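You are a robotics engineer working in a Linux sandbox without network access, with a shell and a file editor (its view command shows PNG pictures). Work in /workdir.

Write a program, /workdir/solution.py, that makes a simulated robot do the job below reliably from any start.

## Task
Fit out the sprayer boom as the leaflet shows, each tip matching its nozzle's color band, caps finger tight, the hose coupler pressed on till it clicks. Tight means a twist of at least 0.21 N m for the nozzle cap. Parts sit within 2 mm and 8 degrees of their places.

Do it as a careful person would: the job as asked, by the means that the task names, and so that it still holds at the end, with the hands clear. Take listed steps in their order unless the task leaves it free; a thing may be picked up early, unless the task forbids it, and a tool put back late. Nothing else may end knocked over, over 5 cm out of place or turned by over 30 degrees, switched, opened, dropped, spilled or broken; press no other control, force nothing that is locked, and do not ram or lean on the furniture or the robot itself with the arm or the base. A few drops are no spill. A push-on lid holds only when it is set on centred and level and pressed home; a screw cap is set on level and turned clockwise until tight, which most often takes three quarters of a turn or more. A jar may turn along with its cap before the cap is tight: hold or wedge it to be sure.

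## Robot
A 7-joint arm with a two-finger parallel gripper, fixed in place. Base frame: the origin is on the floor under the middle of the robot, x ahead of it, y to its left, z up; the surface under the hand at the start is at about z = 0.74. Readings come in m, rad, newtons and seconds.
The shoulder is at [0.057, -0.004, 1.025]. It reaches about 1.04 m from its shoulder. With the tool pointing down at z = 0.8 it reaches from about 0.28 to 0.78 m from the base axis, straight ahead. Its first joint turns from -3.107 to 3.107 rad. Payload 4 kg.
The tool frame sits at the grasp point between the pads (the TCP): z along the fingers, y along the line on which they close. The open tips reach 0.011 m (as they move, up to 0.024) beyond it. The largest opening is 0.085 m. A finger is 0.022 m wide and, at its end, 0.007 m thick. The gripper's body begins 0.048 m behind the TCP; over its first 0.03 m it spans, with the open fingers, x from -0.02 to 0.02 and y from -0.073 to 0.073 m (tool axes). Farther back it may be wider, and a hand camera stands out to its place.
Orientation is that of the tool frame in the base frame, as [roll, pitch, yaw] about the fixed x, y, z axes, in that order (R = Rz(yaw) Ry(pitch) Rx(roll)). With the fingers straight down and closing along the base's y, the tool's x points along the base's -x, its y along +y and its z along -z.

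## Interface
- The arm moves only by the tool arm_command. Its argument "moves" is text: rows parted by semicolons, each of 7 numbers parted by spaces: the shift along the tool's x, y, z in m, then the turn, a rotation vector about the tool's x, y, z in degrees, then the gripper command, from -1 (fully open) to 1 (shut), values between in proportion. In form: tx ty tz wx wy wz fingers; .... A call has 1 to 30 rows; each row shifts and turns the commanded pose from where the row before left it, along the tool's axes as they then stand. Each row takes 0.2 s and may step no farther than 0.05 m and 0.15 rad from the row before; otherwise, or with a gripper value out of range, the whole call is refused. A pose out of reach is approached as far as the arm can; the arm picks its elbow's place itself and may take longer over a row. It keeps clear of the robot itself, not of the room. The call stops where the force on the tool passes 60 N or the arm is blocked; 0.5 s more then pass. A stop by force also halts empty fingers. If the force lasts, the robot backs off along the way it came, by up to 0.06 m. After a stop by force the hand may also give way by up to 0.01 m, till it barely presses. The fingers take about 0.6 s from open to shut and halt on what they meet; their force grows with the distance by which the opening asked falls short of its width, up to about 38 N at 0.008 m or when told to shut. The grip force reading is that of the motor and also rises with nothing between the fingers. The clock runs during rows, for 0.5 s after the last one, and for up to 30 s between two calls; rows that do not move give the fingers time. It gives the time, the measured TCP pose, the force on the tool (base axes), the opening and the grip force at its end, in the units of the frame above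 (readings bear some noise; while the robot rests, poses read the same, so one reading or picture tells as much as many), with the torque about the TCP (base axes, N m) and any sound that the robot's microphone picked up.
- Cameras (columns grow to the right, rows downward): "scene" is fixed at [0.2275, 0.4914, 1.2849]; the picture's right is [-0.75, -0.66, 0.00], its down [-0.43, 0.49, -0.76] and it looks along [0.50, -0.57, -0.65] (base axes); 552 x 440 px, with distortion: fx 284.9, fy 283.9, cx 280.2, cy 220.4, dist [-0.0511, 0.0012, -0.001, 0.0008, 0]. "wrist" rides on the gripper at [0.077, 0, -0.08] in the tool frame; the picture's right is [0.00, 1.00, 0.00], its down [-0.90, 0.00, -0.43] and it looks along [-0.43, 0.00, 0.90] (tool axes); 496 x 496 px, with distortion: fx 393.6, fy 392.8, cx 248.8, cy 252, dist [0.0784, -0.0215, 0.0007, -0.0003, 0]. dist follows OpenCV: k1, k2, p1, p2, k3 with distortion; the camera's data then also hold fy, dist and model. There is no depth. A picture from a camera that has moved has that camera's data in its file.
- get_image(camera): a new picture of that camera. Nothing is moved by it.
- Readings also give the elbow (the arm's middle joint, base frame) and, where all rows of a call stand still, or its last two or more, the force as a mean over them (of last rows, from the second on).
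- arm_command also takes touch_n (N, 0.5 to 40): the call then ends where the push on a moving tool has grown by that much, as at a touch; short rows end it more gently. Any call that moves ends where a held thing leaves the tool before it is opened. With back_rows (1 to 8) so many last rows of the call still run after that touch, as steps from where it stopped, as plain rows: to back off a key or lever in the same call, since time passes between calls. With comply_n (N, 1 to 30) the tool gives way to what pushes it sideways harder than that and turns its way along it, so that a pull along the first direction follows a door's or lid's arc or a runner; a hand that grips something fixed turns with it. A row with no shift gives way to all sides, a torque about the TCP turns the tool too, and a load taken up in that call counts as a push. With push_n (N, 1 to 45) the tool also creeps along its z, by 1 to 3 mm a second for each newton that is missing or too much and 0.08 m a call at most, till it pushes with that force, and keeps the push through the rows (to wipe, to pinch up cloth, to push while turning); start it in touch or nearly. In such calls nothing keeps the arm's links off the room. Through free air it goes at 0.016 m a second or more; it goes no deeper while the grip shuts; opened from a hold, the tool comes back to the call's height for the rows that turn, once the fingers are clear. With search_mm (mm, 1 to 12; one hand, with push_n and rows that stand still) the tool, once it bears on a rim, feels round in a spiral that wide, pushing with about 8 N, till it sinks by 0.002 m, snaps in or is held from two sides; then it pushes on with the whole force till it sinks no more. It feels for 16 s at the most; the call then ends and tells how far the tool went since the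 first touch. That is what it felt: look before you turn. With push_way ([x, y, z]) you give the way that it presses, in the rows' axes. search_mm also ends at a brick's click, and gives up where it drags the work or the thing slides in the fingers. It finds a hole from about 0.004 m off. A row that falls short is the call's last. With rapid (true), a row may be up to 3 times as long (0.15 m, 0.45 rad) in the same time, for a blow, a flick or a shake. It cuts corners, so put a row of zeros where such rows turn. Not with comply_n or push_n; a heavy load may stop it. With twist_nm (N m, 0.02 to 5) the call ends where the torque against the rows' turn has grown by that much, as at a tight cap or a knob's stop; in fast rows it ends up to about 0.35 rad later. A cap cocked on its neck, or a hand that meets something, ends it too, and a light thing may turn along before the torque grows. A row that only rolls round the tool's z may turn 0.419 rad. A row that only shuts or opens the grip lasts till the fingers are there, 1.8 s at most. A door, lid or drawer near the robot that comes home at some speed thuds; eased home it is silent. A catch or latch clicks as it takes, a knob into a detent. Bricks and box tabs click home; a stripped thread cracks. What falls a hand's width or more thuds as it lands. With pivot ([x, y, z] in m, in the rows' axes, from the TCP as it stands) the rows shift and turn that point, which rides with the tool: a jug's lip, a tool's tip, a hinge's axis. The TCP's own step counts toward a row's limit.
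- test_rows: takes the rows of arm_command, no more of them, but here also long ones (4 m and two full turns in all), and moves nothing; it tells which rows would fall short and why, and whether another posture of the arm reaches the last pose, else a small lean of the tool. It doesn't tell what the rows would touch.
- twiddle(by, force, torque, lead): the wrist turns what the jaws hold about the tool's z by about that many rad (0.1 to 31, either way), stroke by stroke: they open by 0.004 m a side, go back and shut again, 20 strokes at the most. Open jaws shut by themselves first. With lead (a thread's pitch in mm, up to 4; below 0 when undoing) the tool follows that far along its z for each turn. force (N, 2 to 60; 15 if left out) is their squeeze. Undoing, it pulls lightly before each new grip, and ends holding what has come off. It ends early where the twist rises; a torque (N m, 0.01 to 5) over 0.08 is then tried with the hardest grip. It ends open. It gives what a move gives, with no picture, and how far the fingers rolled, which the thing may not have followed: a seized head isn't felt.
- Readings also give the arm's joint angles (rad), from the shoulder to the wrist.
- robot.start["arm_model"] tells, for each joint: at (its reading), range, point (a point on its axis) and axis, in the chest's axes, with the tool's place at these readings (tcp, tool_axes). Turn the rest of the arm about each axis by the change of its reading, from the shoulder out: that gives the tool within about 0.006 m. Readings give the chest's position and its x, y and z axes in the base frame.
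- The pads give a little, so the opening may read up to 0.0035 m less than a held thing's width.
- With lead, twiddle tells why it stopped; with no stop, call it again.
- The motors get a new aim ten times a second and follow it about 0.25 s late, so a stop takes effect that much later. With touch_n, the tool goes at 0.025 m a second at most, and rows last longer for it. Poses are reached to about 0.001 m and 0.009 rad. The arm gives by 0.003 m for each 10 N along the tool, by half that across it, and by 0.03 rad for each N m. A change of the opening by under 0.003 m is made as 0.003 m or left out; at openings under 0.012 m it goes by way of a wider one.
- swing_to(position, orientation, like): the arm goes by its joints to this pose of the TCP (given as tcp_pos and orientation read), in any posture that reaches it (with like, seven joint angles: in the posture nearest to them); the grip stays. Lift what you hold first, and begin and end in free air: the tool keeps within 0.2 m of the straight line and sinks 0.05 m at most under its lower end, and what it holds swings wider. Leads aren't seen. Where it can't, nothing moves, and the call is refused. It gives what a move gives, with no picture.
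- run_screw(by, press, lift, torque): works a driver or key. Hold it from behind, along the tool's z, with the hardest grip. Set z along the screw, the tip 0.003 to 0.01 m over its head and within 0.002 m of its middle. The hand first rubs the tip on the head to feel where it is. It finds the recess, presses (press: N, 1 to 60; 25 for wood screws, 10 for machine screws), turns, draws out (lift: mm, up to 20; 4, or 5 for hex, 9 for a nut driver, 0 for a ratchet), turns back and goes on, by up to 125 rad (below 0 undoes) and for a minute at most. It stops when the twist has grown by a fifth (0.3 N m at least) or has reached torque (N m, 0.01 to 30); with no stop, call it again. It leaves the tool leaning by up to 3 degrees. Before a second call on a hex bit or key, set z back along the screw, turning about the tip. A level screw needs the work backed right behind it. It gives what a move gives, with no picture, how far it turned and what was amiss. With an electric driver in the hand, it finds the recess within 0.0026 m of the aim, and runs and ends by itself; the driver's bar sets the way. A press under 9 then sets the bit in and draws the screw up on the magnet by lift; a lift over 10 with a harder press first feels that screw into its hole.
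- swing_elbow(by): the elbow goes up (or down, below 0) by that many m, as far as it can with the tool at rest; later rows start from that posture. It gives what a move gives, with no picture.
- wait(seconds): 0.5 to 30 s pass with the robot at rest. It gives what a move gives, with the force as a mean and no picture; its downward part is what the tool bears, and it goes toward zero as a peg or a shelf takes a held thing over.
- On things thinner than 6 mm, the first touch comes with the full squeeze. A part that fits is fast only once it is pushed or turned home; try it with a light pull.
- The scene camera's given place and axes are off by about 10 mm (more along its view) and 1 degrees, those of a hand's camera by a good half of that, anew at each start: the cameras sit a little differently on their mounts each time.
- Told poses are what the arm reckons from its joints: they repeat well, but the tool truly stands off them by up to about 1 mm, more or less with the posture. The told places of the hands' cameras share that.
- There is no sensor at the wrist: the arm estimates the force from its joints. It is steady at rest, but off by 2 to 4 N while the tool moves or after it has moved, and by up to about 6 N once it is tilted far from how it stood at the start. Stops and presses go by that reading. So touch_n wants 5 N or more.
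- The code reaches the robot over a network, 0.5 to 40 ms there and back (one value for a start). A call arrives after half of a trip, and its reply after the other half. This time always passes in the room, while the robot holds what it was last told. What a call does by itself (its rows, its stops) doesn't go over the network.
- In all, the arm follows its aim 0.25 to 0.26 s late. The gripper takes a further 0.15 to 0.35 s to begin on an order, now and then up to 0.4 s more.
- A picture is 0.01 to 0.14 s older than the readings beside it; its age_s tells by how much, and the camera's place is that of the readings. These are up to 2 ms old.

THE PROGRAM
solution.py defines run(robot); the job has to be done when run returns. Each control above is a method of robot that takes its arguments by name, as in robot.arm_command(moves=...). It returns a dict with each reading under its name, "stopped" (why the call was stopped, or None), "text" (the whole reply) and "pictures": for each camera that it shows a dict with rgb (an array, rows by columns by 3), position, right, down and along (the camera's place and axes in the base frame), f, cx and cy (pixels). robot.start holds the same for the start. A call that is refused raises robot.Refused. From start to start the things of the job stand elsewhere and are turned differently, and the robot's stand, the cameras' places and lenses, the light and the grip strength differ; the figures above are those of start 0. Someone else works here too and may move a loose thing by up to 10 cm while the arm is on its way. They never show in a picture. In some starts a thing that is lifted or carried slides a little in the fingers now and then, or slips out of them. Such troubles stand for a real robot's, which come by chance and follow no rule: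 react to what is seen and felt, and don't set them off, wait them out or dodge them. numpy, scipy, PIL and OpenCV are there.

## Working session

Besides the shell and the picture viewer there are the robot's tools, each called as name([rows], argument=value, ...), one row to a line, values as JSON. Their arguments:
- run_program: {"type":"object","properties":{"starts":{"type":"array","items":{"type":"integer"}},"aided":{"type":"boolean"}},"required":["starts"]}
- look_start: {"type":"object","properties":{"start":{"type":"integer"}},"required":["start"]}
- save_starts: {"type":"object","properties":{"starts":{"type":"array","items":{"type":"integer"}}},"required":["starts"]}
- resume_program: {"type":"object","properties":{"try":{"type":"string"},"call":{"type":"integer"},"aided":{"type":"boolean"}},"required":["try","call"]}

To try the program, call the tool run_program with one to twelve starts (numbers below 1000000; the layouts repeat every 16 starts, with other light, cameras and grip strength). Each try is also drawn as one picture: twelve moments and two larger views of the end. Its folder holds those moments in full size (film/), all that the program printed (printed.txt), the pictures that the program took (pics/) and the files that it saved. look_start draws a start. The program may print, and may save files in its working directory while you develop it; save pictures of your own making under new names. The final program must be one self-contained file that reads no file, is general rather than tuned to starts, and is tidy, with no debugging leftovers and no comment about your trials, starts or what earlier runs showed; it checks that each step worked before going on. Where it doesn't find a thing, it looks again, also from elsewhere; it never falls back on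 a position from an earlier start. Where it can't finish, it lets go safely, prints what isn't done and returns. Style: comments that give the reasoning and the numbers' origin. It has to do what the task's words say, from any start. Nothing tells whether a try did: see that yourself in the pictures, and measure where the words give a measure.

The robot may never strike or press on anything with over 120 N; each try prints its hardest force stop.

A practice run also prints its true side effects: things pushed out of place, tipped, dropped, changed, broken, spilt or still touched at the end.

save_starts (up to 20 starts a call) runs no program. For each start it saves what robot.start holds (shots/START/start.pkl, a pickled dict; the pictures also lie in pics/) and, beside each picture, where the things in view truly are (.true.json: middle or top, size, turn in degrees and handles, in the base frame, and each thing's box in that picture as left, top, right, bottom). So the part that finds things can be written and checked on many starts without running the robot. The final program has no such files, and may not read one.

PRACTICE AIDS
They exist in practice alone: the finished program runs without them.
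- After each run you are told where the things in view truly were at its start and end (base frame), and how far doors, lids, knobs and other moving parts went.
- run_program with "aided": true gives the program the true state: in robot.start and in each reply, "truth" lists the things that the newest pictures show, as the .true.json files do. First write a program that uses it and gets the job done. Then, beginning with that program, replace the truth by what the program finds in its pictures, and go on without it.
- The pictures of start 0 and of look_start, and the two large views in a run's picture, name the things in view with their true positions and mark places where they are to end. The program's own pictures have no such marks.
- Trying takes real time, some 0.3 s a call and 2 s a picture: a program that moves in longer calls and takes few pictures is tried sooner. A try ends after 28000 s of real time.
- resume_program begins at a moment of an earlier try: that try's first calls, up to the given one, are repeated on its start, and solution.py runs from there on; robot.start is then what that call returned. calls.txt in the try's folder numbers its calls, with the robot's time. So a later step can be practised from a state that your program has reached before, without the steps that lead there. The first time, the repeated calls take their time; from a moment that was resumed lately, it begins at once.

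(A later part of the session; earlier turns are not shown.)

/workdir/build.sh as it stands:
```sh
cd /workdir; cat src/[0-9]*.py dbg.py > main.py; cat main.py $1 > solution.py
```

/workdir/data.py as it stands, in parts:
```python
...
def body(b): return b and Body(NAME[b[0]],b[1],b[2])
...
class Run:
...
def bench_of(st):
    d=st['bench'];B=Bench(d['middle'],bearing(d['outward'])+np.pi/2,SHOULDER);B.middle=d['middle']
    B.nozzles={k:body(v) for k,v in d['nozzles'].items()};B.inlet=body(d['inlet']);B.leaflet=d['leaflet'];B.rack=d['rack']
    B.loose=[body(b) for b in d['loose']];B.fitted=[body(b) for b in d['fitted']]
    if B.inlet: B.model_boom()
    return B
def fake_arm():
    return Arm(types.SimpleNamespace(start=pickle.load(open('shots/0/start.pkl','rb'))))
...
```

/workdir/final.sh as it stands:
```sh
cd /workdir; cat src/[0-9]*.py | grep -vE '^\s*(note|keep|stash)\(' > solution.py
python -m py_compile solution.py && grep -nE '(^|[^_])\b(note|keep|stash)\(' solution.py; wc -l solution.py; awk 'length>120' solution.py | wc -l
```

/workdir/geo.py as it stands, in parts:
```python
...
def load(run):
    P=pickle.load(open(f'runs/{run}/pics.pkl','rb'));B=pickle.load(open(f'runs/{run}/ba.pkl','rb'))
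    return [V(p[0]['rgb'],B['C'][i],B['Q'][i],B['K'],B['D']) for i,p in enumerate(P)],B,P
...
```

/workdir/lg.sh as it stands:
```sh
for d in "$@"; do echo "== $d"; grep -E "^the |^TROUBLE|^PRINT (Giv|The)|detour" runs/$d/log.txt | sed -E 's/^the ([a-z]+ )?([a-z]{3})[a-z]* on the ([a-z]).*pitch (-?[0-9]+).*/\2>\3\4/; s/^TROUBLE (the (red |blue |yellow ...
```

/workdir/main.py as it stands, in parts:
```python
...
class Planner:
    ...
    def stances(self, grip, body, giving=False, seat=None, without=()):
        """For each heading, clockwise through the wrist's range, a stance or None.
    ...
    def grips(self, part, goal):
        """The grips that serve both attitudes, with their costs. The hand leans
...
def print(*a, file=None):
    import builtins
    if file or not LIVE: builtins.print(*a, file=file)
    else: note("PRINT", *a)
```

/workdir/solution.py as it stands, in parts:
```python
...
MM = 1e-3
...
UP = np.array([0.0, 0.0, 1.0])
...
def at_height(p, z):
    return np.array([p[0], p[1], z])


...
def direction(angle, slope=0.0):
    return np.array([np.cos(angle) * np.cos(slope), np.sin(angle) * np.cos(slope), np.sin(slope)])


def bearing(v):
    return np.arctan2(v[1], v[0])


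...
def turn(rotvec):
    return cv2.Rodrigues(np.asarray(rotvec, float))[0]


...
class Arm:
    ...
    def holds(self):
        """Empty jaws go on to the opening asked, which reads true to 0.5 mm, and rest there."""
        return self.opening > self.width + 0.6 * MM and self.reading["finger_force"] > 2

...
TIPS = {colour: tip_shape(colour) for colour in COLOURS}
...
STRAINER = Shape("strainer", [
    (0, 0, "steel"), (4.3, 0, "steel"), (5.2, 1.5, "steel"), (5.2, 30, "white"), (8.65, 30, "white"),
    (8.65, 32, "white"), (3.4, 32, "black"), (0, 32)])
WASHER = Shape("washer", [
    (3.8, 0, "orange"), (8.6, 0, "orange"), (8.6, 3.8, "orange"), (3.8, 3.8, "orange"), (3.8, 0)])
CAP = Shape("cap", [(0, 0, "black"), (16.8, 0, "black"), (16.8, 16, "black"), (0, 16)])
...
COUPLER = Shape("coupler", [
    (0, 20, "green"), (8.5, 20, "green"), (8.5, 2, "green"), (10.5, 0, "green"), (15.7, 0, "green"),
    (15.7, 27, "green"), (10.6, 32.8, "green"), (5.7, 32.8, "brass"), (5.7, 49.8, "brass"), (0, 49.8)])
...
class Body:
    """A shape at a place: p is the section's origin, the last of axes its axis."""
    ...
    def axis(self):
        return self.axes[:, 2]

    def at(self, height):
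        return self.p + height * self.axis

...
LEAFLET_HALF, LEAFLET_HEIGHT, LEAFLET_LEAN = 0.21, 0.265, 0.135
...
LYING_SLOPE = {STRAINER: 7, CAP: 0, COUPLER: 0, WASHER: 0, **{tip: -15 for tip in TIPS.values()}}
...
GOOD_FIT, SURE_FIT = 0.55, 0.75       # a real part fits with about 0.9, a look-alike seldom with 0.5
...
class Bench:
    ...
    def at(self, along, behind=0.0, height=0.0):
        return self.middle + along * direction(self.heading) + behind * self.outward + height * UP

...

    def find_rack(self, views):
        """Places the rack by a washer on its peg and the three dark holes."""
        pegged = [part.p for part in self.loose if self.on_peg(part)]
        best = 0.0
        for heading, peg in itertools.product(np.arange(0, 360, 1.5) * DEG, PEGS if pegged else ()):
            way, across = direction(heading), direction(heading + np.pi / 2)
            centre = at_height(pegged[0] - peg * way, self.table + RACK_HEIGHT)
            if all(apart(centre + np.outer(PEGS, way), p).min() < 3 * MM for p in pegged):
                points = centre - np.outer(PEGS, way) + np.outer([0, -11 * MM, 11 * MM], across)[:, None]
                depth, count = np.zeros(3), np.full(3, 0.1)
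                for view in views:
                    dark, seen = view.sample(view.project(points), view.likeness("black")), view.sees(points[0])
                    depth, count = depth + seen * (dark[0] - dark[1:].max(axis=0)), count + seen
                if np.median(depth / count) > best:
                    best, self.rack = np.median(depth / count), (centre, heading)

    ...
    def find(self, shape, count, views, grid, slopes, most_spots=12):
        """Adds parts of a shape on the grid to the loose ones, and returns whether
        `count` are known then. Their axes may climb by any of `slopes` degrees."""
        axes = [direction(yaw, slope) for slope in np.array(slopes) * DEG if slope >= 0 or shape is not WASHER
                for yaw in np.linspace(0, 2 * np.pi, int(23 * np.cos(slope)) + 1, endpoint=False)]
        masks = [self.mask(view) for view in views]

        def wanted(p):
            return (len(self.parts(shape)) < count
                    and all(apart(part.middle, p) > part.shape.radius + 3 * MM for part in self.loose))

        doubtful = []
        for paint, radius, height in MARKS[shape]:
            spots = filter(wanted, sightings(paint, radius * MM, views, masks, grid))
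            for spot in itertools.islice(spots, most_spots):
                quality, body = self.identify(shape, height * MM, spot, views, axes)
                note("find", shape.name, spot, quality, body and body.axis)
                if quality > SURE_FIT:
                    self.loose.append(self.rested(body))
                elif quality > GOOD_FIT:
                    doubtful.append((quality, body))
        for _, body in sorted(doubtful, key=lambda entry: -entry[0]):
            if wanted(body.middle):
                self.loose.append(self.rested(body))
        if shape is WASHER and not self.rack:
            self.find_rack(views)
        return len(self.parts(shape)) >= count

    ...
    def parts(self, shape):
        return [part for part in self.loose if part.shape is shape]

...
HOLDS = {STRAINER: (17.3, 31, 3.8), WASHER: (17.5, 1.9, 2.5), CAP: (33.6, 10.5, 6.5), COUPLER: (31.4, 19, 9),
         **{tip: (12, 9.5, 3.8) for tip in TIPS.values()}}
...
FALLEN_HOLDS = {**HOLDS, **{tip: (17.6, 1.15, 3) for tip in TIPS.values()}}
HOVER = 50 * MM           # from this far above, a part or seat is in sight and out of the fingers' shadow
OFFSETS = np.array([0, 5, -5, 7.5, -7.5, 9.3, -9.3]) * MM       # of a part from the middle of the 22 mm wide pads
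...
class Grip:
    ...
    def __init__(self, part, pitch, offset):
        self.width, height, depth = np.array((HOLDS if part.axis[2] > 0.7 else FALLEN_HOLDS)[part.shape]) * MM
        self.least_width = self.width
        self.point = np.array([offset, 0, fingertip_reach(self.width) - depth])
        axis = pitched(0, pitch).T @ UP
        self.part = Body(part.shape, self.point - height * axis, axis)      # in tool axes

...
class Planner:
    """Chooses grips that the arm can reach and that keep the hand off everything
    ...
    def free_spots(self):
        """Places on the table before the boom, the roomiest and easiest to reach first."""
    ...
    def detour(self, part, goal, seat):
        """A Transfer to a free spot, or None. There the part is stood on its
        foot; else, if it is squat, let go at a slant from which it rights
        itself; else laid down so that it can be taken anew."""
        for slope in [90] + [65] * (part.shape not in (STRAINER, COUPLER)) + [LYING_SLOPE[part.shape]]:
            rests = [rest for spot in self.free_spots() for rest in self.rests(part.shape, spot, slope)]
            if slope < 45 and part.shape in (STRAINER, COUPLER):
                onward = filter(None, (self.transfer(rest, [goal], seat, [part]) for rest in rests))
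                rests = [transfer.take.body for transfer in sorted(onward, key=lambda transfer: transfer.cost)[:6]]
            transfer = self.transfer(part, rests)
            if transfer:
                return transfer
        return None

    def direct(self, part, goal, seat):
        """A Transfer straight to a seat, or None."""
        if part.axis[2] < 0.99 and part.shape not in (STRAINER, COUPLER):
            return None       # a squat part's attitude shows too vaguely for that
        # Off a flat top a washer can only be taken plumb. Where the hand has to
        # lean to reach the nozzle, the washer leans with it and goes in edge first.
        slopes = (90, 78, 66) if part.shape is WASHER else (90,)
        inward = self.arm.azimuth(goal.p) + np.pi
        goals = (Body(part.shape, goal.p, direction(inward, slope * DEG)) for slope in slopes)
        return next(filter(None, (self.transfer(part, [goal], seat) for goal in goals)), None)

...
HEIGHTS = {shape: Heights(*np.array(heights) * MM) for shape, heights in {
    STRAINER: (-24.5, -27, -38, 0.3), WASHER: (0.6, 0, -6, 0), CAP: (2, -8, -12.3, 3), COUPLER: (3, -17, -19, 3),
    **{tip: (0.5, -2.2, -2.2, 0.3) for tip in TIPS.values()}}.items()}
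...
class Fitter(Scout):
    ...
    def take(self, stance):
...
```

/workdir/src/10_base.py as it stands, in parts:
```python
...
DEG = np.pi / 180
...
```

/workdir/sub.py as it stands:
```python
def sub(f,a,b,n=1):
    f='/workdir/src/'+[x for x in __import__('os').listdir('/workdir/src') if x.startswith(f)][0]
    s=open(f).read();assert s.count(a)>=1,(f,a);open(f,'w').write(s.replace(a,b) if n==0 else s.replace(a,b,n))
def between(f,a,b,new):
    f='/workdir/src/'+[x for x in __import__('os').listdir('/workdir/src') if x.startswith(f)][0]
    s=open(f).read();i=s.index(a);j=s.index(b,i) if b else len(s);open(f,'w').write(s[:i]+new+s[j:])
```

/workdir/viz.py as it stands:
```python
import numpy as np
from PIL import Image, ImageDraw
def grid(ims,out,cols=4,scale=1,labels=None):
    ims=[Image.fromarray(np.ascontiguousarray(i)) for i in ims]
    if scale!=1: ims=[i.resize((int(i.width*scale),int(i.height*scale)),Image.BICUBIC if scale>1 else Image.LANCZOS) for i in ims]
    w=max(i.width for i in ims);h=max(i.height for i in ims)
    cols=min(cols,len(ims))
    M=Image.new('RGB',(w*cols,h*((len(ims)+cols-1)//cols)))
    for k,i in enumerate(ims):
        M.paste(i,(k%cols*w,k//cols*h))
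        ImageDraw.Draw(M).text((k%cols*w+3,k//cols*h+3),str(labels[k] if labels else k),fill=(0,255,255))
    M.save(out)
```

View /workdir/runs/061_start1010/film.png

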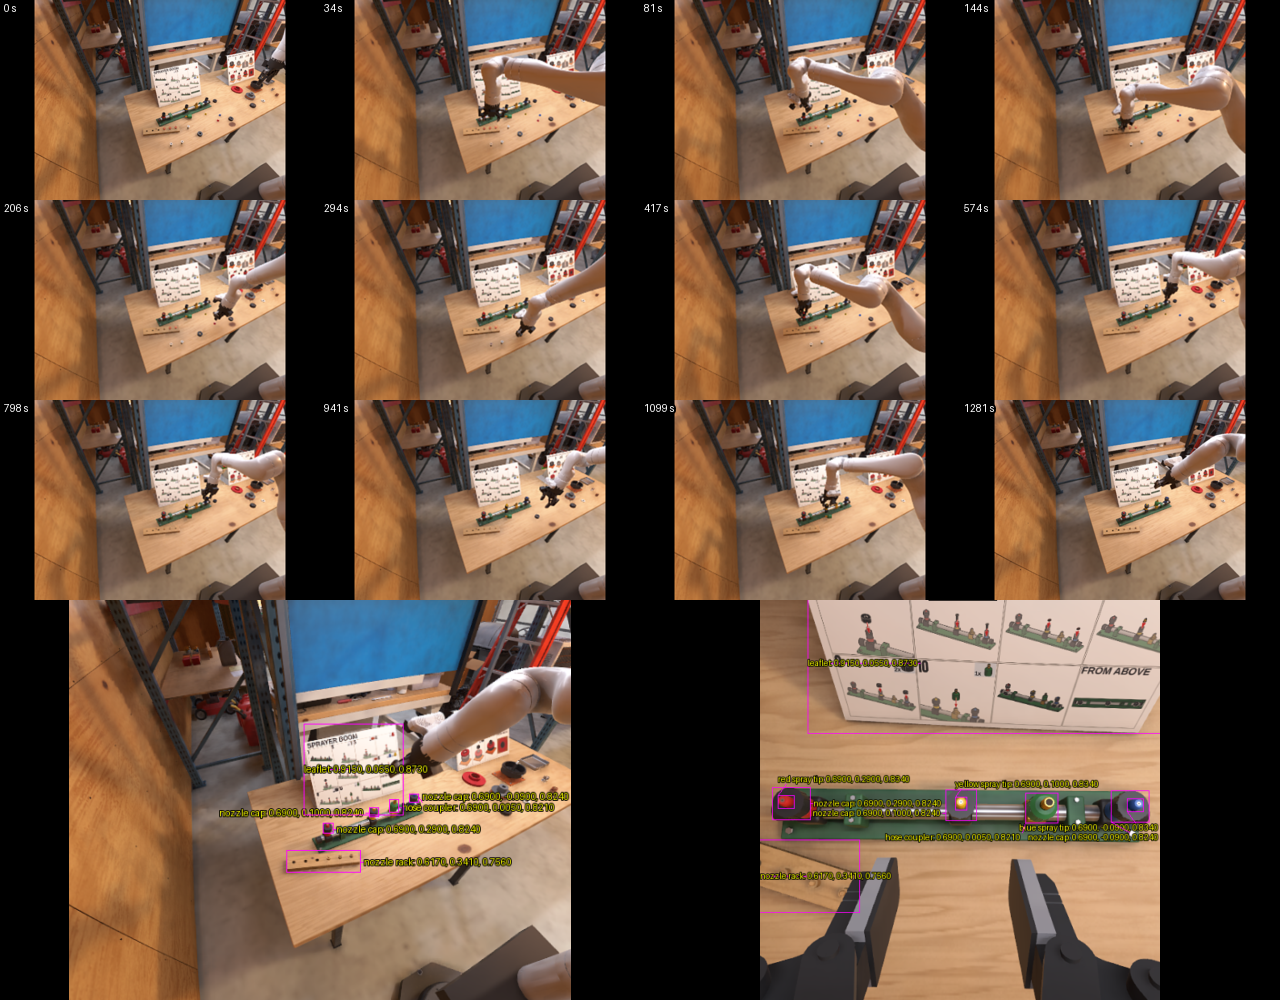

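```bash
cd /workdir && grep -ho '"name": "nozzle rack"[^}]*' shots/2/pics/*.true.json shots/18/pics/*.true.json 2>/dev/null| cut -c1-160 | head -2; python - <<'E'
from data import *
r=Run('061_start1010');print(r.kept[30]['bench']['rack'][0]*1000,r.kept[30]['bench']['rack'][1]/DEG)
for n in sorted(os.listdir('runs')):
    if int(n.split('start')[1].split('_')[0])%16==2 and os.path.exists(f'runs/{n}/kept.pkl') and n>'040':
        try:
            k=pickle.load(open(f'runs/{n}/kept.pkl','rb'))[0]
            w=[(t['centre'],t['yaw']) for x in k for t in x['truth'] or [] if 'rack' in t['name']]
            print(n,w[:1],w[-1:])
        except Exception as e: print(n,e)
E
awk '/TROUBLE nudged/{f=1} f' runs/061_start1001/log.txt | grep -vE "settle|find .* 0\.[0-4][0-9][0-9] (None|\[)" | head -50 | cut -c1-170
```

```text
"name": "nozzle rack", "centre": [0.617, 0.341, 0.756], "size": [0.25, 0.048, 0.032], "yaw": -107.0, "tilt": 0, "foot_top_z": [0.74, 0.772], "box": [214, 255, 3
"name": "nozzle rack", "centre": [0.617, 0.341, 0.756], "size": [0.25, 0.048, 0.032], "yaw": -107.0, "tilt": 0, "foot_top_z": [0.74, 0.772], "box": [369, 238, 5
[615.21 340.87 756.86] 73.5
041_start210 [([0.617, 0.341, 0.756], -107.0)] [([0.617, 0.341, 0.756], -107.0)]
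047_start242 [([0.617, 0.341, 0.756], -107.0)] [([0.617, 0.341, 0.756], -108.0)]
047_start258 [([0.617, 0.341, 0.756], -107.0)] [([0.617, 0.341, 0.756], -107.0)]
047_start274 [([0.618, 0.341, 0.756], -108.0)] [([0.618, 0.341, 0.756], -108.0)]
047_start290 [([0.617, 0.341, 0.756], -107.0)] [([0.617, 0.341, 0.756], -107.0)]
049_start322 [([0.617, 0.341, 0.756], -107.0)] [([0.617, 0.341, 0.756], -108.0)]
051_start338 [([0.617, 0.341, 0.756], -107.0)] [([0.617, 0.341, 0.756], -107.0)]
051_start354 [([0.617, 0.341, 0.756], -107.0)] [([0.617, 0.341, 0.756], -108.0)]
051_start370 [([0.617, 0.341, 0.756], -107.0)] [([0.617, 0.341, 0.756], -107.0)]
051_start386 [([0.617, 0.341, 0.756], -107.0)] [([0.617, 0.341, 0.756], -107.0)]
051_start402 [([0.618, 0.341, 0.756], -108.0)] [([0.618, 0.341, 0.756], -108.0)]
051_start418 [([0.618, 0.341, 0.756], -108.0)] [([0.617, 0.341, 0.756], -108.0)]
051_start434 [([0.618, 0.341, 0.756], -108.0)] [([0.618, 0.341, 0.756], -108.0)]
051_start450 [([0.617, 0.341, 0.756], -107.0)] [([0.617, 0.341, 0.756], -108.0)]
051_start466 [([0.617, 0.341, 0.756], -107.0)] [([0.617, 0.341, 0.756], -107.0)]
051_start482 [([0.618, 0.341, 0.756], -108.0)] [([0.617, 0.341, 0.756], -108.0)]
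051_start498 [([0.617, 0.341, 0.756], -107.0)] [([0.617, 0.341, 0.756], -107.0)]
051_start514 [([0.617, 0.341, 0.756], -107.0)] [([0.617, 0.342, 0.756], -108.0)]
052_start530 [([0.617, 0.341, 0.756], -107.0)] [([0.617, 0.341, 0.756], -108.0)]
057_start658 [([0.618, 0.341, 0.756], -108.0)] [([0.617, 0.341, 0.756], -108.0)]
060_start690 [([0.618, 0.341, 0.756], -108.0)] [([0.618, 0.341, 0.756], -108.0)]
061_start1010 [] []
TROUBLE nudged
  sits 49 3 0.000 [0. 0. 0.]
  fish 0.000
TROUBLE the washer is not on its seat
PRINT Trying again, since the washer is not on its seat.
find washer [0.7194 0.3971 0.755 ] 0.965 [0.9982 0.0589 0.0114]
find washer [0.7222 0.399  0.746 ] 0.910 [ 0.9986  0.0538 -0.0018]
 detour 70.000 0.000 0.049 0.014 [0.452  0.1603 0.7486] [-0.866 -0.5    0.   ]
  relocate 65 washer 0.907 [-0.1055  0.3974  0.    ]
  opening 12.800 18.600 [0.0704 0.3595 0.1897]
find washer [0.4523 0.1584 0.746 ] 0.976 [-0.8619 -0.5071 -0.003 ]
find washer [0.4494 0.1607 0.746 ] 0.976 [-0.8619 -0.5067  0.0167]
 detour 85.000 0.000 0.014 0.006 [0.392  0.2204 0.7486] [-0.866 -0.5    0.   ]
  relocate 72 washer 1.000 [-0.337  -0.0009  0.    ]
  opening 12.800 18.900 [-0.044  -0.2111 -0.0538]
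find washer [0.3924 0.2184 0.746 ] 1.000 [-0.8673 -0.4977 -0.0055]
find washer [0.3891 0.2204 0.746 ] 1.000 [-0.8648 -0.5021  0.0016]
 detour 90.000 0.000 0.006 0.018 [0.452  0.1403 0.7486] [-0.866 -0.5    0.   ]
  relocate 79 washer 1.000 [ 0.1633 -0.1046  0.    ]
  opening 12.800 18.300 [-0.3653  0.045   0.1657]
find washer [0.4493 0.1384 0.746 ] 0.985 [-0.8641 -0.5034  0.0024]
find washer [0.4517 0.1375 0.746 ] 0.934 [-0.8713 -0.4906 -0.0104]
TROUBLE the washer lies where it cannot be taken
PRINT Trying again, since the washer lies where it cannot be taken.
find washer [0.4497 0.1382 0.746 ] 1.000 [-0.8683 -0.4961  0.    ]
find washer [0.4486 0.1403 0.746 ] 0.992 [-0.8675 -0.4973  0.0107]
 detour 90.000 0.000 0.018 0.002 [0.392  0.2004 0.7486] [-0.866 -0.5    0.   ]
  relocate 92 washer 1.000 [-0.2736  0.2059  0.    ]
  opening 12.800 19.300 [-0.1223  0.0525  0.2638]
find washer [0.3924 0.1984 0.746 ] 0.962 [0.8727 0.4882 0.001 ]
find washer [0.389 0.2   0.746] 0.984 [ 0.8643  0.503  -0.002 ]
 detour 90.000 0.000 0.001 0.023 [0.4519 0.1203 0.7486] [-0.866 -0.5    0.   ]
  relocate 99 washer 1.000 [-0.185  -0.1288  0.    ]
  opening 13.300 17.100 [-0.1878 -0.1689  0.2598]
find washer [0.4493 0.1184 0.746 ] 1.000 [ 0.8706  0.4918 -0.0116]
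find washer [0.4522 0.1206 0.746 ] 1.000 [ 0.863   0.5051 -0.0118]
 detour 90.000 0.000 0.023 0.002 [0.392  0.2004 0.7486] [-0.866 -0.5    0.   ]
  relocate 106 washer 1.000 [-0.0999  0.0928  0.    ]
  opening 13.300 18.600 [0.3074 0.2569 0.2703]
find washer [0.3924 0.1984 0.746 ] 1.000 [-0.8655 -0.5008 -0.0073]
find washer [0.392  0.2005 0.746 ] 0.992 [ 0.8609  0.5087 -0.0083]
TROUBLE the washer lies where it cannot be taken
PRINT Trying again, since the washer lies where it cannot be taken.
find washer [0.3901 0.1987 0.746 ] 0.992 [-0.8644 -0.5028 -0.0028]
find washer [0.3889 0.2006 0.746 ] 0.992 [-0.862  -0.5069  0.0019]
 detour 90.000 0.000 0.001 0.023 [0.4519 0.1203 0.7486] [-0.866 -0.5    0.   ]
  relocate 119 washer 1.000 [0.0642 0.0043 0.    ]
  opening 12.800 18.300 [0.003  0.0203 0.1604]
find washer [0.4493 0.1184 0.746 ] 1.000 [ 0.8687  0.4952 -0.0074]
find washer [0.4516 0.1175 0.746 ] 0.961 [ 0.8633  0.5046 -0.0123]
```

```bash
cd /workdir && rm -rf src_old4 && cp -r src src_old4 && python - <<'E'
from sub import *
between('60','        for slope in [90] + [65] * (part.shape not in','    def direct(','''        def onward(rest):
            if part.shape in LONG_PARTS:
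                return self.transfer(rest, [goal], seat, [part])
            slants = self.rests(part.shape, at_height(rest.middle, rest.bottom), 65)
            return self.transfer(rest, list(slants), without=[part])

        for slope in [90] + [65] * (part.shape not in LONG_PARTS) + [LYING_SLOPE[part.shape]]:
            rests = [rest for spot in self.free_spots() for rest in self.rests(part.shape, spot, slope)]
            handy = sorted(filter(None, map(onward, rests if slope < 45 else ())), key=lambda option: option.cost)
            transfer = self.transfer(part, [option.take.body for option in handy[:6]]) or self.transfer(part, rests)
            if transfer:
                return transfer
        return None

''')
sub('60','part.shape not in (STRAINER, COUPLER):\n            return None','part.shape not in LONG_PARTS:\n            return None')
sub('60','HOVER = 50','LONG_PARTS = (STRAINER, COUPLER)      # the others are squat\nHOVER = 50')
E
sh build.sh; cp cand_061.py solution.py; cat > t37.py <<'E'
from data import *
r=Run('061_start1001')
for i,shape,slope in ((65,WASHER,0),(72,WASHER,0),(79,CAP,0),(79,TIPS['red'],-15),(79,CAP,-90),(79,TIPS['red'],-90),(79,STRAINER,-90),(65,CAP,0)):
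    B=bench_of(r.kept[i]);w=B.parts(WASHER)[0];B.loose.remove(w);P=Planner(fake_arm(),B,r.mount);seat=B.nozzles['yellow']
    w=Body(shape,w.p,direction(bearing(w.axis),slope*DEG));w.p[2]+=B.table-w.bottom
    goal=Body(shape,seat.at(HEIGHTS[shape].set_on));out=[]
    for n in range(4):
        B.loose.append(w);t=time.time()
        if P.direct(w,goal,seat): out.append('direct');break
        d=P.detour(w,goal,seat);B.loose.remove(w)
        if not d: out.append(None);break
        w=d.give.body;out.append((str(w.axis),round(float(d.cost),1),round(time.time()-t)))
        if .8<w.axis[2]<.99: w=Body(shape,at_height(w.middle,B.table))
    print(i,shape.name,slope,out)
E
python t37.py
```

```text
65 washer 0 [('[-0.87  0.5   0.  ]', 1.5, 26), ('[-0.37 -0.21  0.91]', 3.4, 3), 'direct']
72 washer 0 [('[-0. -1.  0.]', 0.4, 26), ('[-0.37 -0.21  0.91]', 3.3, 3), 'direct']
79 cap 0 [('[-0.87  0.5   0.  ]', 0.1, 19), ('[0. 0. 1.]', 5.9, 2), 'direct']
79 red tip -15 [('[-0.84  0.48 -0.26]', 0.1, 15), ('[ 0.21 -0.37  0.91]', 6.6, 2), 'direct']
79 cap -90 [('[-0. -1.  0.]', 8.5, 19), ('[0. 0. 1.]', 5.3, 3), 'direct']
79 red tip -90 [('[-0.   -0.97 -0.26]', 3.5, 16), ('[ 0.21 -0.37  0.91]', 6.5, 2), 'direct']
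79 strainer -90 [None]
65 cap 0 [('[-0.21  0.37  0.91]', 10.5, 1), 'direct']
```

```bash
cd /workdir && python - <<'E'
from sub import *
sub('60','''LONG_PARTS = (STRAINER''','''# Likewise a strainer that stands on its collar is taken by its body.
UPENDED_HOLDS = {**FALLEN_HOLDS, STRAINER: (10.4, 8, 4)}
LONG_PARTS = (STRAINER''')
sub('60','''        self.width, height, depth = np.array((HOLDS if part.axis[2] > 0.7 else FALLEN_HOLDS)[part.shape]) * MM
''','''        holds = HOLDS if part.axis[2] > 0.7 else FALLEN_HOLDS if part.axis[2] > -0.7 else UPENDED_HOLDS
        self.width, height, depth = np.array(holds[part.shape]) * MM
''')
E
sh build.sh; cp cand_061.py solution.py; sed -i 's/^for i,shape,slope in .*/for i,shape,slope in ((79,STRAINER,-90),(65,STRAINER,-90),(79,COUPLER,-90),(65,STRAINER,7),(72,COUPLER,0)):/' t37.py; python t37.py; sh lg.sh 057_start669; grep -B3 -A3 "cannot be taken" runs/057_start669/log.txt | grep -vE "find .* 0\.[0-4][0-9][0-9] (None|\[)" | head -24 | cut -c1-160; cat exp_drop.py
```

```text
79 strainer -90 [None]
65 strainer -90 [None]
79 coupler -90 [('[-0. -1.  0.]', 4.8, 15), 'direct']
65 strainer 7 ['direct']
72 coupler 0 [('[-0. -1.  0.]', 0.1, 15), 'direct']
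== 057_start669
str>r-10 det was>r0 str>b5 4x!NOGRIP str>y0 det was>b0 det was>y0 DONE 

TROUBLE the strainer lies where it cannot be taken
PRINT Trying again, since the strainer lies where it cannot be taken.
--
TROUBLE the strainer lies where it cannot be taken
PRINT Trying again, since the strainer lies where it cannot be taken.
--
find strainer [0.8124 0.134  0.7544] 0.521 [ 0.2736 -0.2757 -0.9215]
find strainer [0.8094 0.182  0.7634] 0.543 [ 0.2035 -0.5993 -0.7742]
find strainer [0.8094 0.164  0.7634] 0.524 [ 0.2406 -0.8338 -0.4968]
TROUBLE the strainer lies where it cannot be taken
PRINT Trying again, since the strainer lies where it cannot be taken.
--
find strainer [0.8125 0.1383 0.7544] 0.509 [-0.2293  0.2448 -0.9421]
find strainer [0.8155 0.1623 0.7634] 0.573 [-0.0066  0.8415 -0.5402]
TROUBLE the strainer lies where it cannot be taken
PRINT Trying again, since the strainer lies where it cannot be taken.

# practice harness: lets each part fall once on its way
_set_on, _do = Fitter.set_on, Fitter.do
def set_on(self, step):
    arm = self.arm
    if not hasattr(self, 'rng'): self.rng = np.random.default_rng(int(arm.p.sum() * 1e6))
    if not hasattr(step, 'dropped'):
        step.dropped = True
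        p, axes = step.stance.pose(HOVER)
        s = min(1, self.rng.uniform(0.1, 1.2))
        line = arm.line((at_height(arm.aim_p, p[2]), arm.aim_axes), (p, axes), step=5 * MM)
        q, ax = line[int(s * (len(line) - 1))]
        self.travel(q + flat(self.rng.normal(size=3)) * 3 * MM, ax)
        w = arm.width; arm.set_opening(w + 16 * MM); arm.set_opening(w)
        raise Trouble(f"DROP{s:.1f}")
    _set_on(self, step)
def do(self, step):
    if step.tries > 6:
        note("TROUBLE SKIP"); self.bench.fitted.append(step.part); self.lost.clear(); return
    _do(self, step)
Fitter.set_on, Fitter.do = set_on, do
MOST_TRIES = 14
```

```bash
cd /workdir && cat > t38.py <<'E'
from data import *
r=Run('061_start1001')
B=bench_of(r.kept[79]);w=B.parts(WASHER)[0];B.loose.remove(w);P=Planner(fake_arm(),B,r.mount)
w=Body(STRAINER,w.p,direction(0,-90*DEG));w.p[2]+=B.table-w.bottom;B.loose.append(w)
rests=list(P.rests(STRAINER,P.free_spots()[0],7))
for c,g in P.grips(w,rests[0]):
    print(round(c,1),round(g.pitch/DEG),g.point*1000,g.width,sum(map(bool,P.stances(g,w))),sum(bool(s) for x in rests for s in P.stances(g,x,True,None,[w])))
E
python t38.py | head -20
```

```text
3.6 -127 [ 0.   0.  20.4] 0.010400000000000001 0 3
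3.6 127 [ 0.   0.  20.4] 0.010400000000000001 10 0
3.2 -132 [ 0.   0.  20.4] 0.010400000000000001 0 3
3.2 132 [ 0.   0.  20.4] 0.010400000000000001 23 0
3.6 -136 [ 0.   0.  20.4] 0.010400000000000001 0 2
3.6 136 [ 0.   0.  20.4] 0.010400000000000001 29 0
3.8 -127 [ 5.   0.  20.4] 0.010400000000000001 0 0
3.8 127 [ 5.   0.  20.4] 0.010400000000000001 10 0
3.5 -132 [ 5.   0.  20.4] 0.010400000000000001 0 0
3.5 132 [ 5.   0.  20.4] 0.010400000000000001 21 0
3.8 -136 [ 5.   0.  20.4] 0.010400000000000001 0 0
3.8 136 [ 5.   0.  20.4] 0.010400000000000001 28 0
3.8 -127 [-5.   0.  20.4] 0.010400000000000001 0 3
3.8 127 [-5.   0.  20.4] 0.010400000000000001 14 0
3.5 -132 [-5.   0.  20.4] 0.010400000000000001 0 3
3.5 132 [-5.   0.  20.4] 0.010400000000000001 24 0
3.8 -136 [-5.   0.  20.4] 0.010400000000000001 0 2
3.8 136 [-5.   0.  20.4] 0.010400000000000001 29 0
4.4 -127 [ 7.5  0.  20.4] 0.010400000000000001 0 0
4.4 127 [ 7.5  0.  20.4] 0.010400000000000001 9 0
```

```bash
cd /workdir && python - <<'E'
from sub import *
sub('60','+ [LYING_SLOPE[part.shape]]:','+ [LYING_SLOPE[part.shape], -20]:')
sub('60','''        itself; else laid down so that it can be taken anew."""''','''        itself; else laid down, or nearly so, where it is handy to take anew."""''')
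E
sh build.sh; cp cand_061.py solution.py; python t37.py; grep -E "find strainer .* 0\.[5-9][0-9][0-9] \[|TROUBLE|^the str" runs/057_start669/log.txt | cut -c1-120 | head -30;  python - <<'E'
from data import *
r=Run('057_start669');print(r.kept[25]['bench']['leaflet'],[(t['name'],t['centre']) for t in r.kept[25]['truth'] if 'strainer' in t['name'] or 'leaf' in t['name']])
E
```

```text
79 strainer -90 [('[ 0.    0.94 -0.34]', 2.6, 26), 'direct']
65 strainer -90 [('[ 0.    0.94 -0.34]', 3.5, 27), 'direct']
79 coupler -90 [('[-0. -1.  0.]', 4.8, 15), 'direct']
65 strainer 7 ['direct']
72 coupler 0 [('[-0. -1.  0.]', 0.1, 15), 'direct']
find strainer [0.7684 0.1569 0.7714] 0.905 [0. 0. 1.]
find strainer [0.6635 0.4209 0.7714] 0.892 [0. 0. 1.]
the strainer on the red nozzle cost 1.073 pitch -10 off 0.000 [0.6651 0.4199 0.7394] 0.108 0.299 lift 0.897 slope 90
the strainer on the blue nozzle cost 1.980 pitch 5 off 0.000 [0.7675 0.157  0.7394] 1.448 0.198 lift 0.465 slope 90
find strainer [0.8145 0.003  0.7544] 0.539 [-0.556  -0.7955  0.241 ]
find strainer [0.8115 0.129  0.7634] 0.557 [-0.976   0.1706  0.1354]
find strainer [0.8115 0.222  0.7454] 0.611 [-0.0299  0.9933  0.1117]
find strainer [ 0.8145 -0.006   0.7454] 0.508 [-0.0048 -0.9962  0.0864]
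find strainer [0.8145 0.027  0.7544] 0.502 [ 0.0194 -0.9998  0.0109]
find strainer [0.8111 0.1965 0.7634] 0.561 [-0.0254  0.9942  0.1047]
find strainer [0.8141 0.1635 0.7454] 0.516 [ 0. -0. -1.]
find strainer [0.8111 0.1935 0.7544] 0.569 [-0.0286  0.9898  0.1397]
find strainer [0.8141 0.1665 0.7454] 0.516 [ 0. -0. -1.]
TROUBLE the strainer lies where it cannot be taken
find strainer [0.8125 0.1147 0.7634] 0.515 [ 0.0085 -0.9967 -0.081 ]
find strainer [0.8125 0.1357 0.7544] 0.536 [-0.2808 -0.9543  0.102 ]
find strainer [0.8125 0.2197 0.7544] 0.580 [-0.0159  0.9925  0.1216]
find strainer [0.8125 0.1357 0.7544] 0.521 [ 0. -0. -1.]
find strainer [0.8545 0.3337 0.7794] 0.543 [0.9438 0.329  0.0311]
find strainer [0.8125 0.1597 0.7454] 0.500 [ 0. -0. -1.]
find strainer [0.8115 0.1566 0.7454] 0.524 [ 0.1591 -0.9685  0.1914]
find strainer [0.8145 0.1566 0.7454] 0.524 [ 0.1591 -0.9685  0.1914]
find strainer [0.8145 0.2136 0.7544] 0.571 [-0.0318  0.9985  0.0442]
find strainer [0.8145 0.1596 0.7454] 0.512 [ 0.1658 -0.979   0.1184]
find strainer [0.8175 0.1476 0.7634] 0.559 [-0.0015 -0.9993  0.0362]
find strainer [0.8115 0.1986 0.7454] 0.574 [-0.0323  0.9988  0.0372]
TROUBLE the strainer lies where it cannot be taken
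find strainer [0.8121 0.1871 0.7634] 0.596 [ 0. -0. -1.]
find strainer [0.8121 0.1331 0.7454] 0.512 [0. 0. 1.]
find strainer [0.8121 0.1841 0.7634] 0.596 [ 0. -0. -1.]
(array([0.82, 0.11, 0.74]), np.float64(4.746891928809298)) [('nozzle strainer', [0.446, 0.415, 0.756]), ('nozzle strainer', [0.768, 0.157, 0.756]), ('nozzle strainer', [0.69, 0.29, 0.806]), ('leaflet', [0.91, 0.113, 0.873])]
```

```bash
cd /workdir && python - <<'E'
from sub import *
sub('50','''                elif quality > GOOD_FIT:
''','''                elif quality > GOOD_FIT and not self.by_leaflet(body.middle):
''')
sub('50','''    def find_rack(self, views):''','''    def by_leaflet(self, p):
        """Whether p is at the page, whose edges and drawings look a little like parts."""
        if not self.leaflet:
            return False
        foot, heading = self.leaflet
        along, behind, _ = (p - foot) @ turn(UP * heading)
        return abs(along) < LEAFLET_HALF + 20 * MM and behind > -20 * MM

    def find_rack(self, views):''')
E
sh final.sh; cp solution.py cand_062.py; sh build.sh exp_drop.py
```

```text
1854 solution.py
0
```

run_program(starts=[713,717,718,719,720,724], aided=true)

```text
start 713: the program ran to its end; ended at 4123 s after 1508 calls; force stops 0; side effects: sb seal1 on the floor; sb coupler on the floor; picture: runs/062_start713/film.png
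truly, at the start (base frame, m): nozzle strainer middle [0.523, 0.491, 0.756], turned 142.0 degrees; sealing washer middle [0.464, 0.361, 0.769], turned -89.0 degrees; red spray tip middle [0.362, 0.079, 0.748], turned -131.0 degrees; nozzle strainer middle [0.488, 0.138, 0.756], turned -76.0 degrees; sealing washer middle [0.465, 0.321, 0.769], turned -89.0 degrees; yellow spray tip middle [0.525, 0.353, 0.748], turned 170.0 degrees; nozzle strainer middle [0.388, 0.452, 0.756], turned 52.0 degrees; sealing washer middle [0.465, 0.281, 0.769], turned -89.0 degrees; blue spray tip middle [0.659, 0.233, 0.748], turned -44.0 degrees; nozzle cap middle [0.448, 0.089, 0.748], turned -67.0 degrees; nozzle cap middle [0.458, 0.002, 0.748], turned -31.0 degrees; nozzle cap middle [0.379, 0.003, 0.748], turned 90.0 degrees; hose coupler middle [0.356, 0.317, 0.755], turned -95.0 degrees
truly, at the end (base frame, m):

start 717: the program ran to its end; ended at 3325 s after 1330 calls; force stops 0; side effects: sb cap1 on the floor; picture: runs/062_start717/film.png
truly, at the start (base frame, m): nozzle strainer middle [0.446, 0.415, 0.756], turned 168.0 degrees; yellow spray tip middle [0.465, 0.191, 0.748], turned -83.0 degrees; nozzle strainer middle [0.666, 0.42, 0.756], turned -131.0 degrees; blue spray tip middle [0.594, 0.024, 0.748], turned 32.0 degrees; nozzle cap middle [0.634, 0.214, 0.748], turned -163.0 degrees; nozzle cap middle [0.605, -0.031, 0.748], turned -164.0 degrees; nozzle cap middle [0.533, -0.035, 0.748], turned -172.0 degrees; hose coupler middle [0.624, -0.173, 0.755], turned -94.0 degrees; bump knob middle [0.51, -0.47, 0.751], turned -90.0 degrees; wound spool middle [0.6, -0.55, 0.765], turned -90.0 degrees
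truly, at the end (base frame, m): nozzle strainer middle [0.69, -0.09, 0.806], turned 139.0 degrees; red spray tip middle [0.69, 0.29, 0.834], turned 119.0 degrees; nozzle strainer middle [0.718, 0.052, 0.755], turned -8.0 degrees; yellow spray tip middle [0.69, 0.1, 0.832], turned -93.0 degrees; sealing washer middle [0.691, -0.09, 0.824], turned 4.0 degrees; blue spray tip middle [0.681, 0.046, 0.755], turned -28.0 degrees; nozzle cap middle [0.69, -0.09, 0.824], turned -171.0 degrees; nozzle cap middle [0.69, 0.29, 0.824], turned 156.0 degrees; hose coupler middle [0.69, 0.005, 0.821], turned -33.0 degrees; nozzle rack middle [0.569, 0.27, 0.756], turned -90.0 degrees; leaflet middle [0.91, 0.113, 0.873], turned -89.0 degrees

start 718: the program ran to its end; ended at 3621 s after 1481 calls; force stops 0; side effects: sb strainer2 on the floor; picture: runs/062_start718/film.png
truly, at the start (base frame, m): nozzle strainer middle [0.457, 0.311, 0.756], turned -115.0 degrees; sealing washer middle [0.571, 0.247, 0.769], turned -85.0 degrees; red spray tip middle [0.528, -0.259, 0.748], turned 55.0 degrees; nozzle strainer middle [0.635, 0.237, 0.756], turned -35.0 degrees; sealing washer middle [0.574, 0.207, 0.769], turned -85.0 degrees; yellow spray tip middle [0.466, 0.253, 0.748], turned 69.0 degrees; nozzle strainer middle [0.62, -0.048, 0.756], turned -172.0 degrees; sealing washer middle [0.577, 0.167, 0.769], turned -85.0 degrees; blue spray tip middle [0.572, 0.035, 0.748], turned -27.0 degrees; nozzle cap middle [0.477, -0.112, 0.748], turned 103.0 degrees; nozzle cap middle [0.506, 0.022, 0.748], turned 1.0 degrees; nozzle cap middle [0.542, -0.047, 0.748], turned 103.0 degrees; hose coupler middle [0.477, -0.047, 0.755], turned 9.0 degrees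; nozzle rack middle [0.569, 0.267, 0.756], turned -85.0 degrees
truly, at the end (base frame, m): red spray tip middle [0.69, 0.29, 0.834], turned 80.0 degrees; sealing washer middle [0.599, -0.119, 0.742], turned 50.0 degrees; yellow spray tip middle [0.69, 0.1, 0.828], turned 79.0 degrees; nozzle strainer middle [0.266, 0.122, 0.016], turned -94.0 degrees; blue spray tip middle [0.69, -0.09, 0.83], turned -16.0 degrees; nozzle cap middle [0.69, -0.09, 0.824], turned 130.0 degrees; nozzle cap middle [0.69, 0.29, 0.824], turned -79.0 degrees; nozzle cap middle [0.69, 0.1, 0.824], turned -173.0 degrees; hose coupler middle [0.69, 0.005, 0.821], turned 94.0 degrees; nozzle rack middle [0.569, 0.267, 0.756], turned -85.0 degrees; leaflet middle [0.906, 0.155, 0.873], turned -90.0 degrees

start 719: the program ran to its end; ended at 3288 s after 1237 calls; force stops 0; side effects: sb tip blue on the floor; sb coupler on the floor; picture: runs/062_start719/film.png
truly, at the start (base frame, m): nozzle strainer middle [0.604, -0.024, 0.756], turned 31.0 degrees; sealing washer middle [0.554, 0.325, 0.769], turned -93.0 degrees; red spray tip middle [0.49, -0.098, 0.748], turned 53.0 degrees; nozzle strainer middle [0.451, 0.367, 0.756], turned 53.0 degrees; yellow spray tip middle [0.566, 0.069, 0.748], turned -85.0 degrees; nozzle strainer middle [0.561, 0.184, 0.756], turned 69.0 degrees; blue spray tip middle [0.604, 0.029, 0.748], turned -42.0 degrees; nozzle cap middle [0.598, 0.12, 0.748], turned -66.0 degrees; nozzle cap middle [0.468, 0.258, 0.748], turned -16.0 degrees; nozzle cap middle [0.489, 0.047, 0.748], turned -125.0 degrees; hose coupler middle [0.621, -0.147, 0.755], turned -23.0 degrees; bump knob middle [0.51, -0.42, 0.751], turned -90.0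 degrees
truly, at the end (base frame, m): nozzle strainer middle [0.744, 0.301, 0.747], turned 78.0 degrees; red spray tip middle [0.69, 0.34, 0.834], turned -26.0 degrees; nozzle strainer middle [0.69, -0.04, 0.806], turned -15.0 degrees; sealing washer middle [0.736, -0.045, 0.742], turned 161.0 degrees; yellow spray tip middle [0.69, 0.15, 0.832], turned 151.0 degrees; nozzle cap middle [0.69, 0.15, 0.824], turned -180.0 degrees; nozzle cap middle [0.69, 0.34, 0.824], turned -107.0 degrees; nozzle cap middle [0.69, -0.04, 0.824], turned -155.0 degrees; leaflet middle [0.887, 0.149, 0.873], turned -90.0 degrees; nozzle rack middle [0.551, 0.345, 0.756], turned -94.0 degrees

start 720: the program ran to its end; ended at 2093 s after 889 calls; force stops 0; side effects: sb cap1 on the floor; sb seal2 on the floor; picture: runs/062_start720/film.png
truly, at the start (base frame, m): nozzle strainer middle [0.416, 0.317, 0.756], turned -97.0 degrees; red spray tip middle [0.446, 0.166, 0.748], turned 163.0 degrees; nozzle strainer middle [0.505, 0.018, 0.756], turned -42.0 degrees; yellow spray tip middle [0.466, 0.094, 0.748], turned -65.0 degrees; nozzle strainer middle [0.5, 0.455, 0.756], turned -38.0 degrees; blue spray tip middle [0.518, 0.076, 0.748], turned 118.0 degrees; nozzle cap middle [0.423, -0.03, 0.748], turned -149.0 degrees; nozzle cap middle [0.336, 0.036, 0.748], turned 30.0 degrees; nozzle cap middle [0.364, -0.036, 0.748], turned -162.0 degrees; hose coupler middle [0.402, 0.051, 0.755], turned -171.0 degrees
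truly, at the end (base frame, m): sealing washer middle [0.59, 0.29, 0.824], turned -165.0 degrees; red spray tip middle [0.682, 0.291, 0.748], turned -160.0 degrees; nozzle strainer middle [0.502, 0.014, 0.747], turned 43.0 degrees; yellow spray tip middle [0.484, 0.076, 0.747], turned -32.0 degrees; nozzle strainer middle [0.59, 0.29, 0.806], turned -61.0 degrees; blue spray tip middle [0.443, -0.109, 0.748], turned 27.0 degrees; nozzle cap middle [0.59, -0.09, 0.824], turned -150.0 degrees; nozzle cap middle [0.59, 0.29, 0.824], turned -124.0 degrees; hose coupler middle [0.389, 0.3, 0.756], turned 120.0 degrees; nozzle rack middle [0.514, 0.305, 0.756], turned -94.0 degrees; leaflet middle [0.768, 0.02, 0.873], turned -82.0 degrees

start 724: the program ran to its end; ended at 2984 s after 1269 calls; force stops 0; side effects: sb cap0 on the floor; sb tip blue on the floor; sb coupler on the floor; picture: runs/062_start724/film.png
truly, at the start (base frame, m): nozzle strainer middle [0.554, 0.267, 0.756], turned -104.0 degrees; red spray tip middle [0.558, -0.131, 0.748], turned 177.0 degrees; nozzle strainer middle [0.536, 0.229, 0.756], turned 52.0 degrees; yellow spray tip middle [0.552, 0.0, 0.748], turned -42.0 degrees; nozzle strainer middle [0.71, 0.013, 0.764], turned 9.0 degrees; sealing washer middle [0.654, 0.09, 0.769], turned -82.0 degrees; blue spray tip middle [0.501, -0.28, 0.748], turned 148.0 degrees; nozzle cap middle [0.567, -0.255, 0.748], turned 9.0 degrees; nozzle cap middle [0.601, -0.055, 0.748], turned 6.0 degrees; nozzle cap middle [0.661, -0.047, 0.748], turned 116.0 degrees; hose coupler middle [0.581, -0.195, 0.755], turned 155.0 degrees; nozzle rack middle [0.639, 0.188, 0.756], turned -82.0 degrees
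truly, at the end (base frame, m): red spray tip middle [0.74, 0.24, 0.834], turned -135.0 degrees; sealing washer middle [0.74, -0.139, 0.824], turned -177.0 degrees; yellow spray tip middle [0.741, 0.05, 0.834], turned -2.0 degrees; nozzle strainer middle [0.74, -0.14, 0.806], turned 77.0 degrees; sealing washer middle [0.74, 0.05, 0.824], turned -41.0 degrees; nozzle cap middle [0.74, -0.14, 0.824], turned -172.0 degrees; nozzle cap middle [0.74, 0.24, 0.824], turned 45.0 degrees; hose coupler middle [0.269, -0.719, 0.016], turned 46.0 degrees; nozzle rack middle [0.641, 0.184, 0.756], turned -82.0 degrees; leaflet middle [0.987, 0.111, 0.873], turned -79.0 degrees
```

```bash
cd /workdir && cp cand_062.py solution.py; sh lg.sh $(ls runs | grep ^062) | grep -v '^$'; grep -l Traceback runs/062*/printed.txt
```

```text
== 062_start713
str>r0 !DROP0.9 !nudged !notin str>r0 was>r0 !DROP0.7 !nudged !notin was>r0 tip>r0 !moved tip>r0 !DROP0.9 !nudged cap>r0 !DROP0.1 cap>r0 str>b0 !DROP0.8 str>b36 det str>y-52 !DROP0.8 det str>y-52 was>b0 !DROP1.0 !nudged !notin was>b0 !nudged !notin 3x!NOGRIP !SKIP 6x!NOGRIP !SKIP tip>b0 !DROP1.0 !nudged !notin det tip>b0 tip>y0 !DROP0.2 2xdet tip>y0 cap>b0 !DROP0.5 cap>b0 2xdet cap>y0 !DROP1.0 !notin 3xdet cap>y0 det cou>i45 !DROP0.1 !UNSEEN !SKIP DONE 
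== 062_start717
str>r-5 !DROP1.0 !nudged !notin str>r-10 was>r-5 !DROP0.2 was>r-10 tip>r-5 !DROP0.4 tip>r-5 cap>r-5 !DROP0.2 cap>r-5 str>b-15 !DROP0.6 str>b36 !a move ended early (stopped in row 9: the held thing left the tool; the commanded pose is now the measured one) str>b36 6x!NOGRIP !SKIP was>b0 !DROP1.0 !nudged !notin was>b0 was>y0 !DROP1.0 !nudged !notin was>y0 tip>b0 !DROP0.9 !nudged !notin !UNSEEN !SKIP tip>y0 !DROP0.8 2xdet tip>y0 !slid tip>y0 cap>b0 !moved cap>b0 !DROP0.7 cap>b0 2xdet cap>y0 !DROP0.9 !notin !UNSEEN !SKIP cou>i45 !DROP0.8 !notin det cou>i45 DONE 
== 062_start718
str>r-5 !DROP0.6 str>r-5 was>r-5 !DROP0.4 was>r0 tip>r-5 !DROP0.8 tip>r-10 cap>r-5 !DROP0.4 cap>r-5 str>b0 !DROP0.7 det str>b52 !noseat str>b52 !met str>b-52 2x!UNSEEN !SKIP was>b0 !DROP1.0 !nudged !notin 4x!NOGRIP !SKIP was>y0 !DROP0.9 !nudged !notin 4x!NOGRIP !SKIP tip>b0 !DROP0.3 2xdet tip>b0 tip>y0 !DROP0.5 2xdet tip>y0 cap>b0 !DROP0.7 cap>b0 2xdet cap>y0 !DROP1.0 cou>i-55 !DROP0.1 cou>i-55 !slid cou>i0 DONE 
== 062_start719
str>r-10 !DROP0.9 str>r-10 was>r-10 !DROP0.8 !nudged !notin det was>r-10 !noseat tip>r-10 !DROP0.9 det tip>r-10 !moved tip>r-10 cap>r-10 !DROP0.8 cap>r-10 str>b0 !DROP0.6 det str>b47 6x!NOGRIP !SKIP was>b0 !DROP1.0 !nudged !notin 4x!NOGRIP !SKIP was>y0 !DROP0.2 was>y0 tip>b0 !DROP0.5 !UNSEEN !SKIP tip>y0 !DROP1.0 !nudged !notin det tip>y0 cap>b0 !DROP1.0 !notin cap>b0 cap>y-15 !DROP0.1 cap>y-5 det cou>i45 !DROP0.8 !notin !UNSEEN !SKIP DONE 
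== 062_start720
str>r0 !moved str>r0 !DROP0.3 str>r0 was>r0 !DROP0.4 !NOGRIP det was>r0 tip>r0 !DROP1.0 cap>r0 !DROP0.2 cap>r0 str>b36 !DROP0.4 str>b52 !slid str>b47 det str>y-52 !DROP0.9 was>b0 !DROP0.1 was>b0 was>y0 !moved was>y0 !DROP0.9 !nudged !notin !UNSEEN !SKIP tip>b0 !DROP0.8 det !moved 2xdet 4x!a move ended early (None) !SKIP tip>y0 !DROP0.3 5x!a move ended early (None) !SKIP cap>b0 !DROP1.0 cap>y5 !DROP0.2 5x!a move ended early (None) !SKIP det 6x!a move ended early (None) !SKIP DONE 
== 062_start724
str>r-10 !DROP0.8 str>r-10 was>r-10 !DROP0.1 was>r-10 tip>r-10 !DROP0.5 tip>r-15 cap>r-10 !DROP0.2 cap>r-10 str>b-5 !DROP0.3 str>b-55 det str>y36 !DROP0.4 det str>y36 was>b-5 !DROP0.9 !nudged !notin was>b0 was>y-5 !DROP1.0 !nudged !notin was>y0 tip>b-5 !DROP0.2 !UNSEEN !SKIP tip>y-5 !DROP0.5 2xdet tip>y-5 cap>b-5 !DROP0.9 !notin 2xdet cap>b-5 2x!UNSEEN !SKIP det !moved det cou>i45 !DROP0.5 !UNSEEN !SKIP DONE 
```

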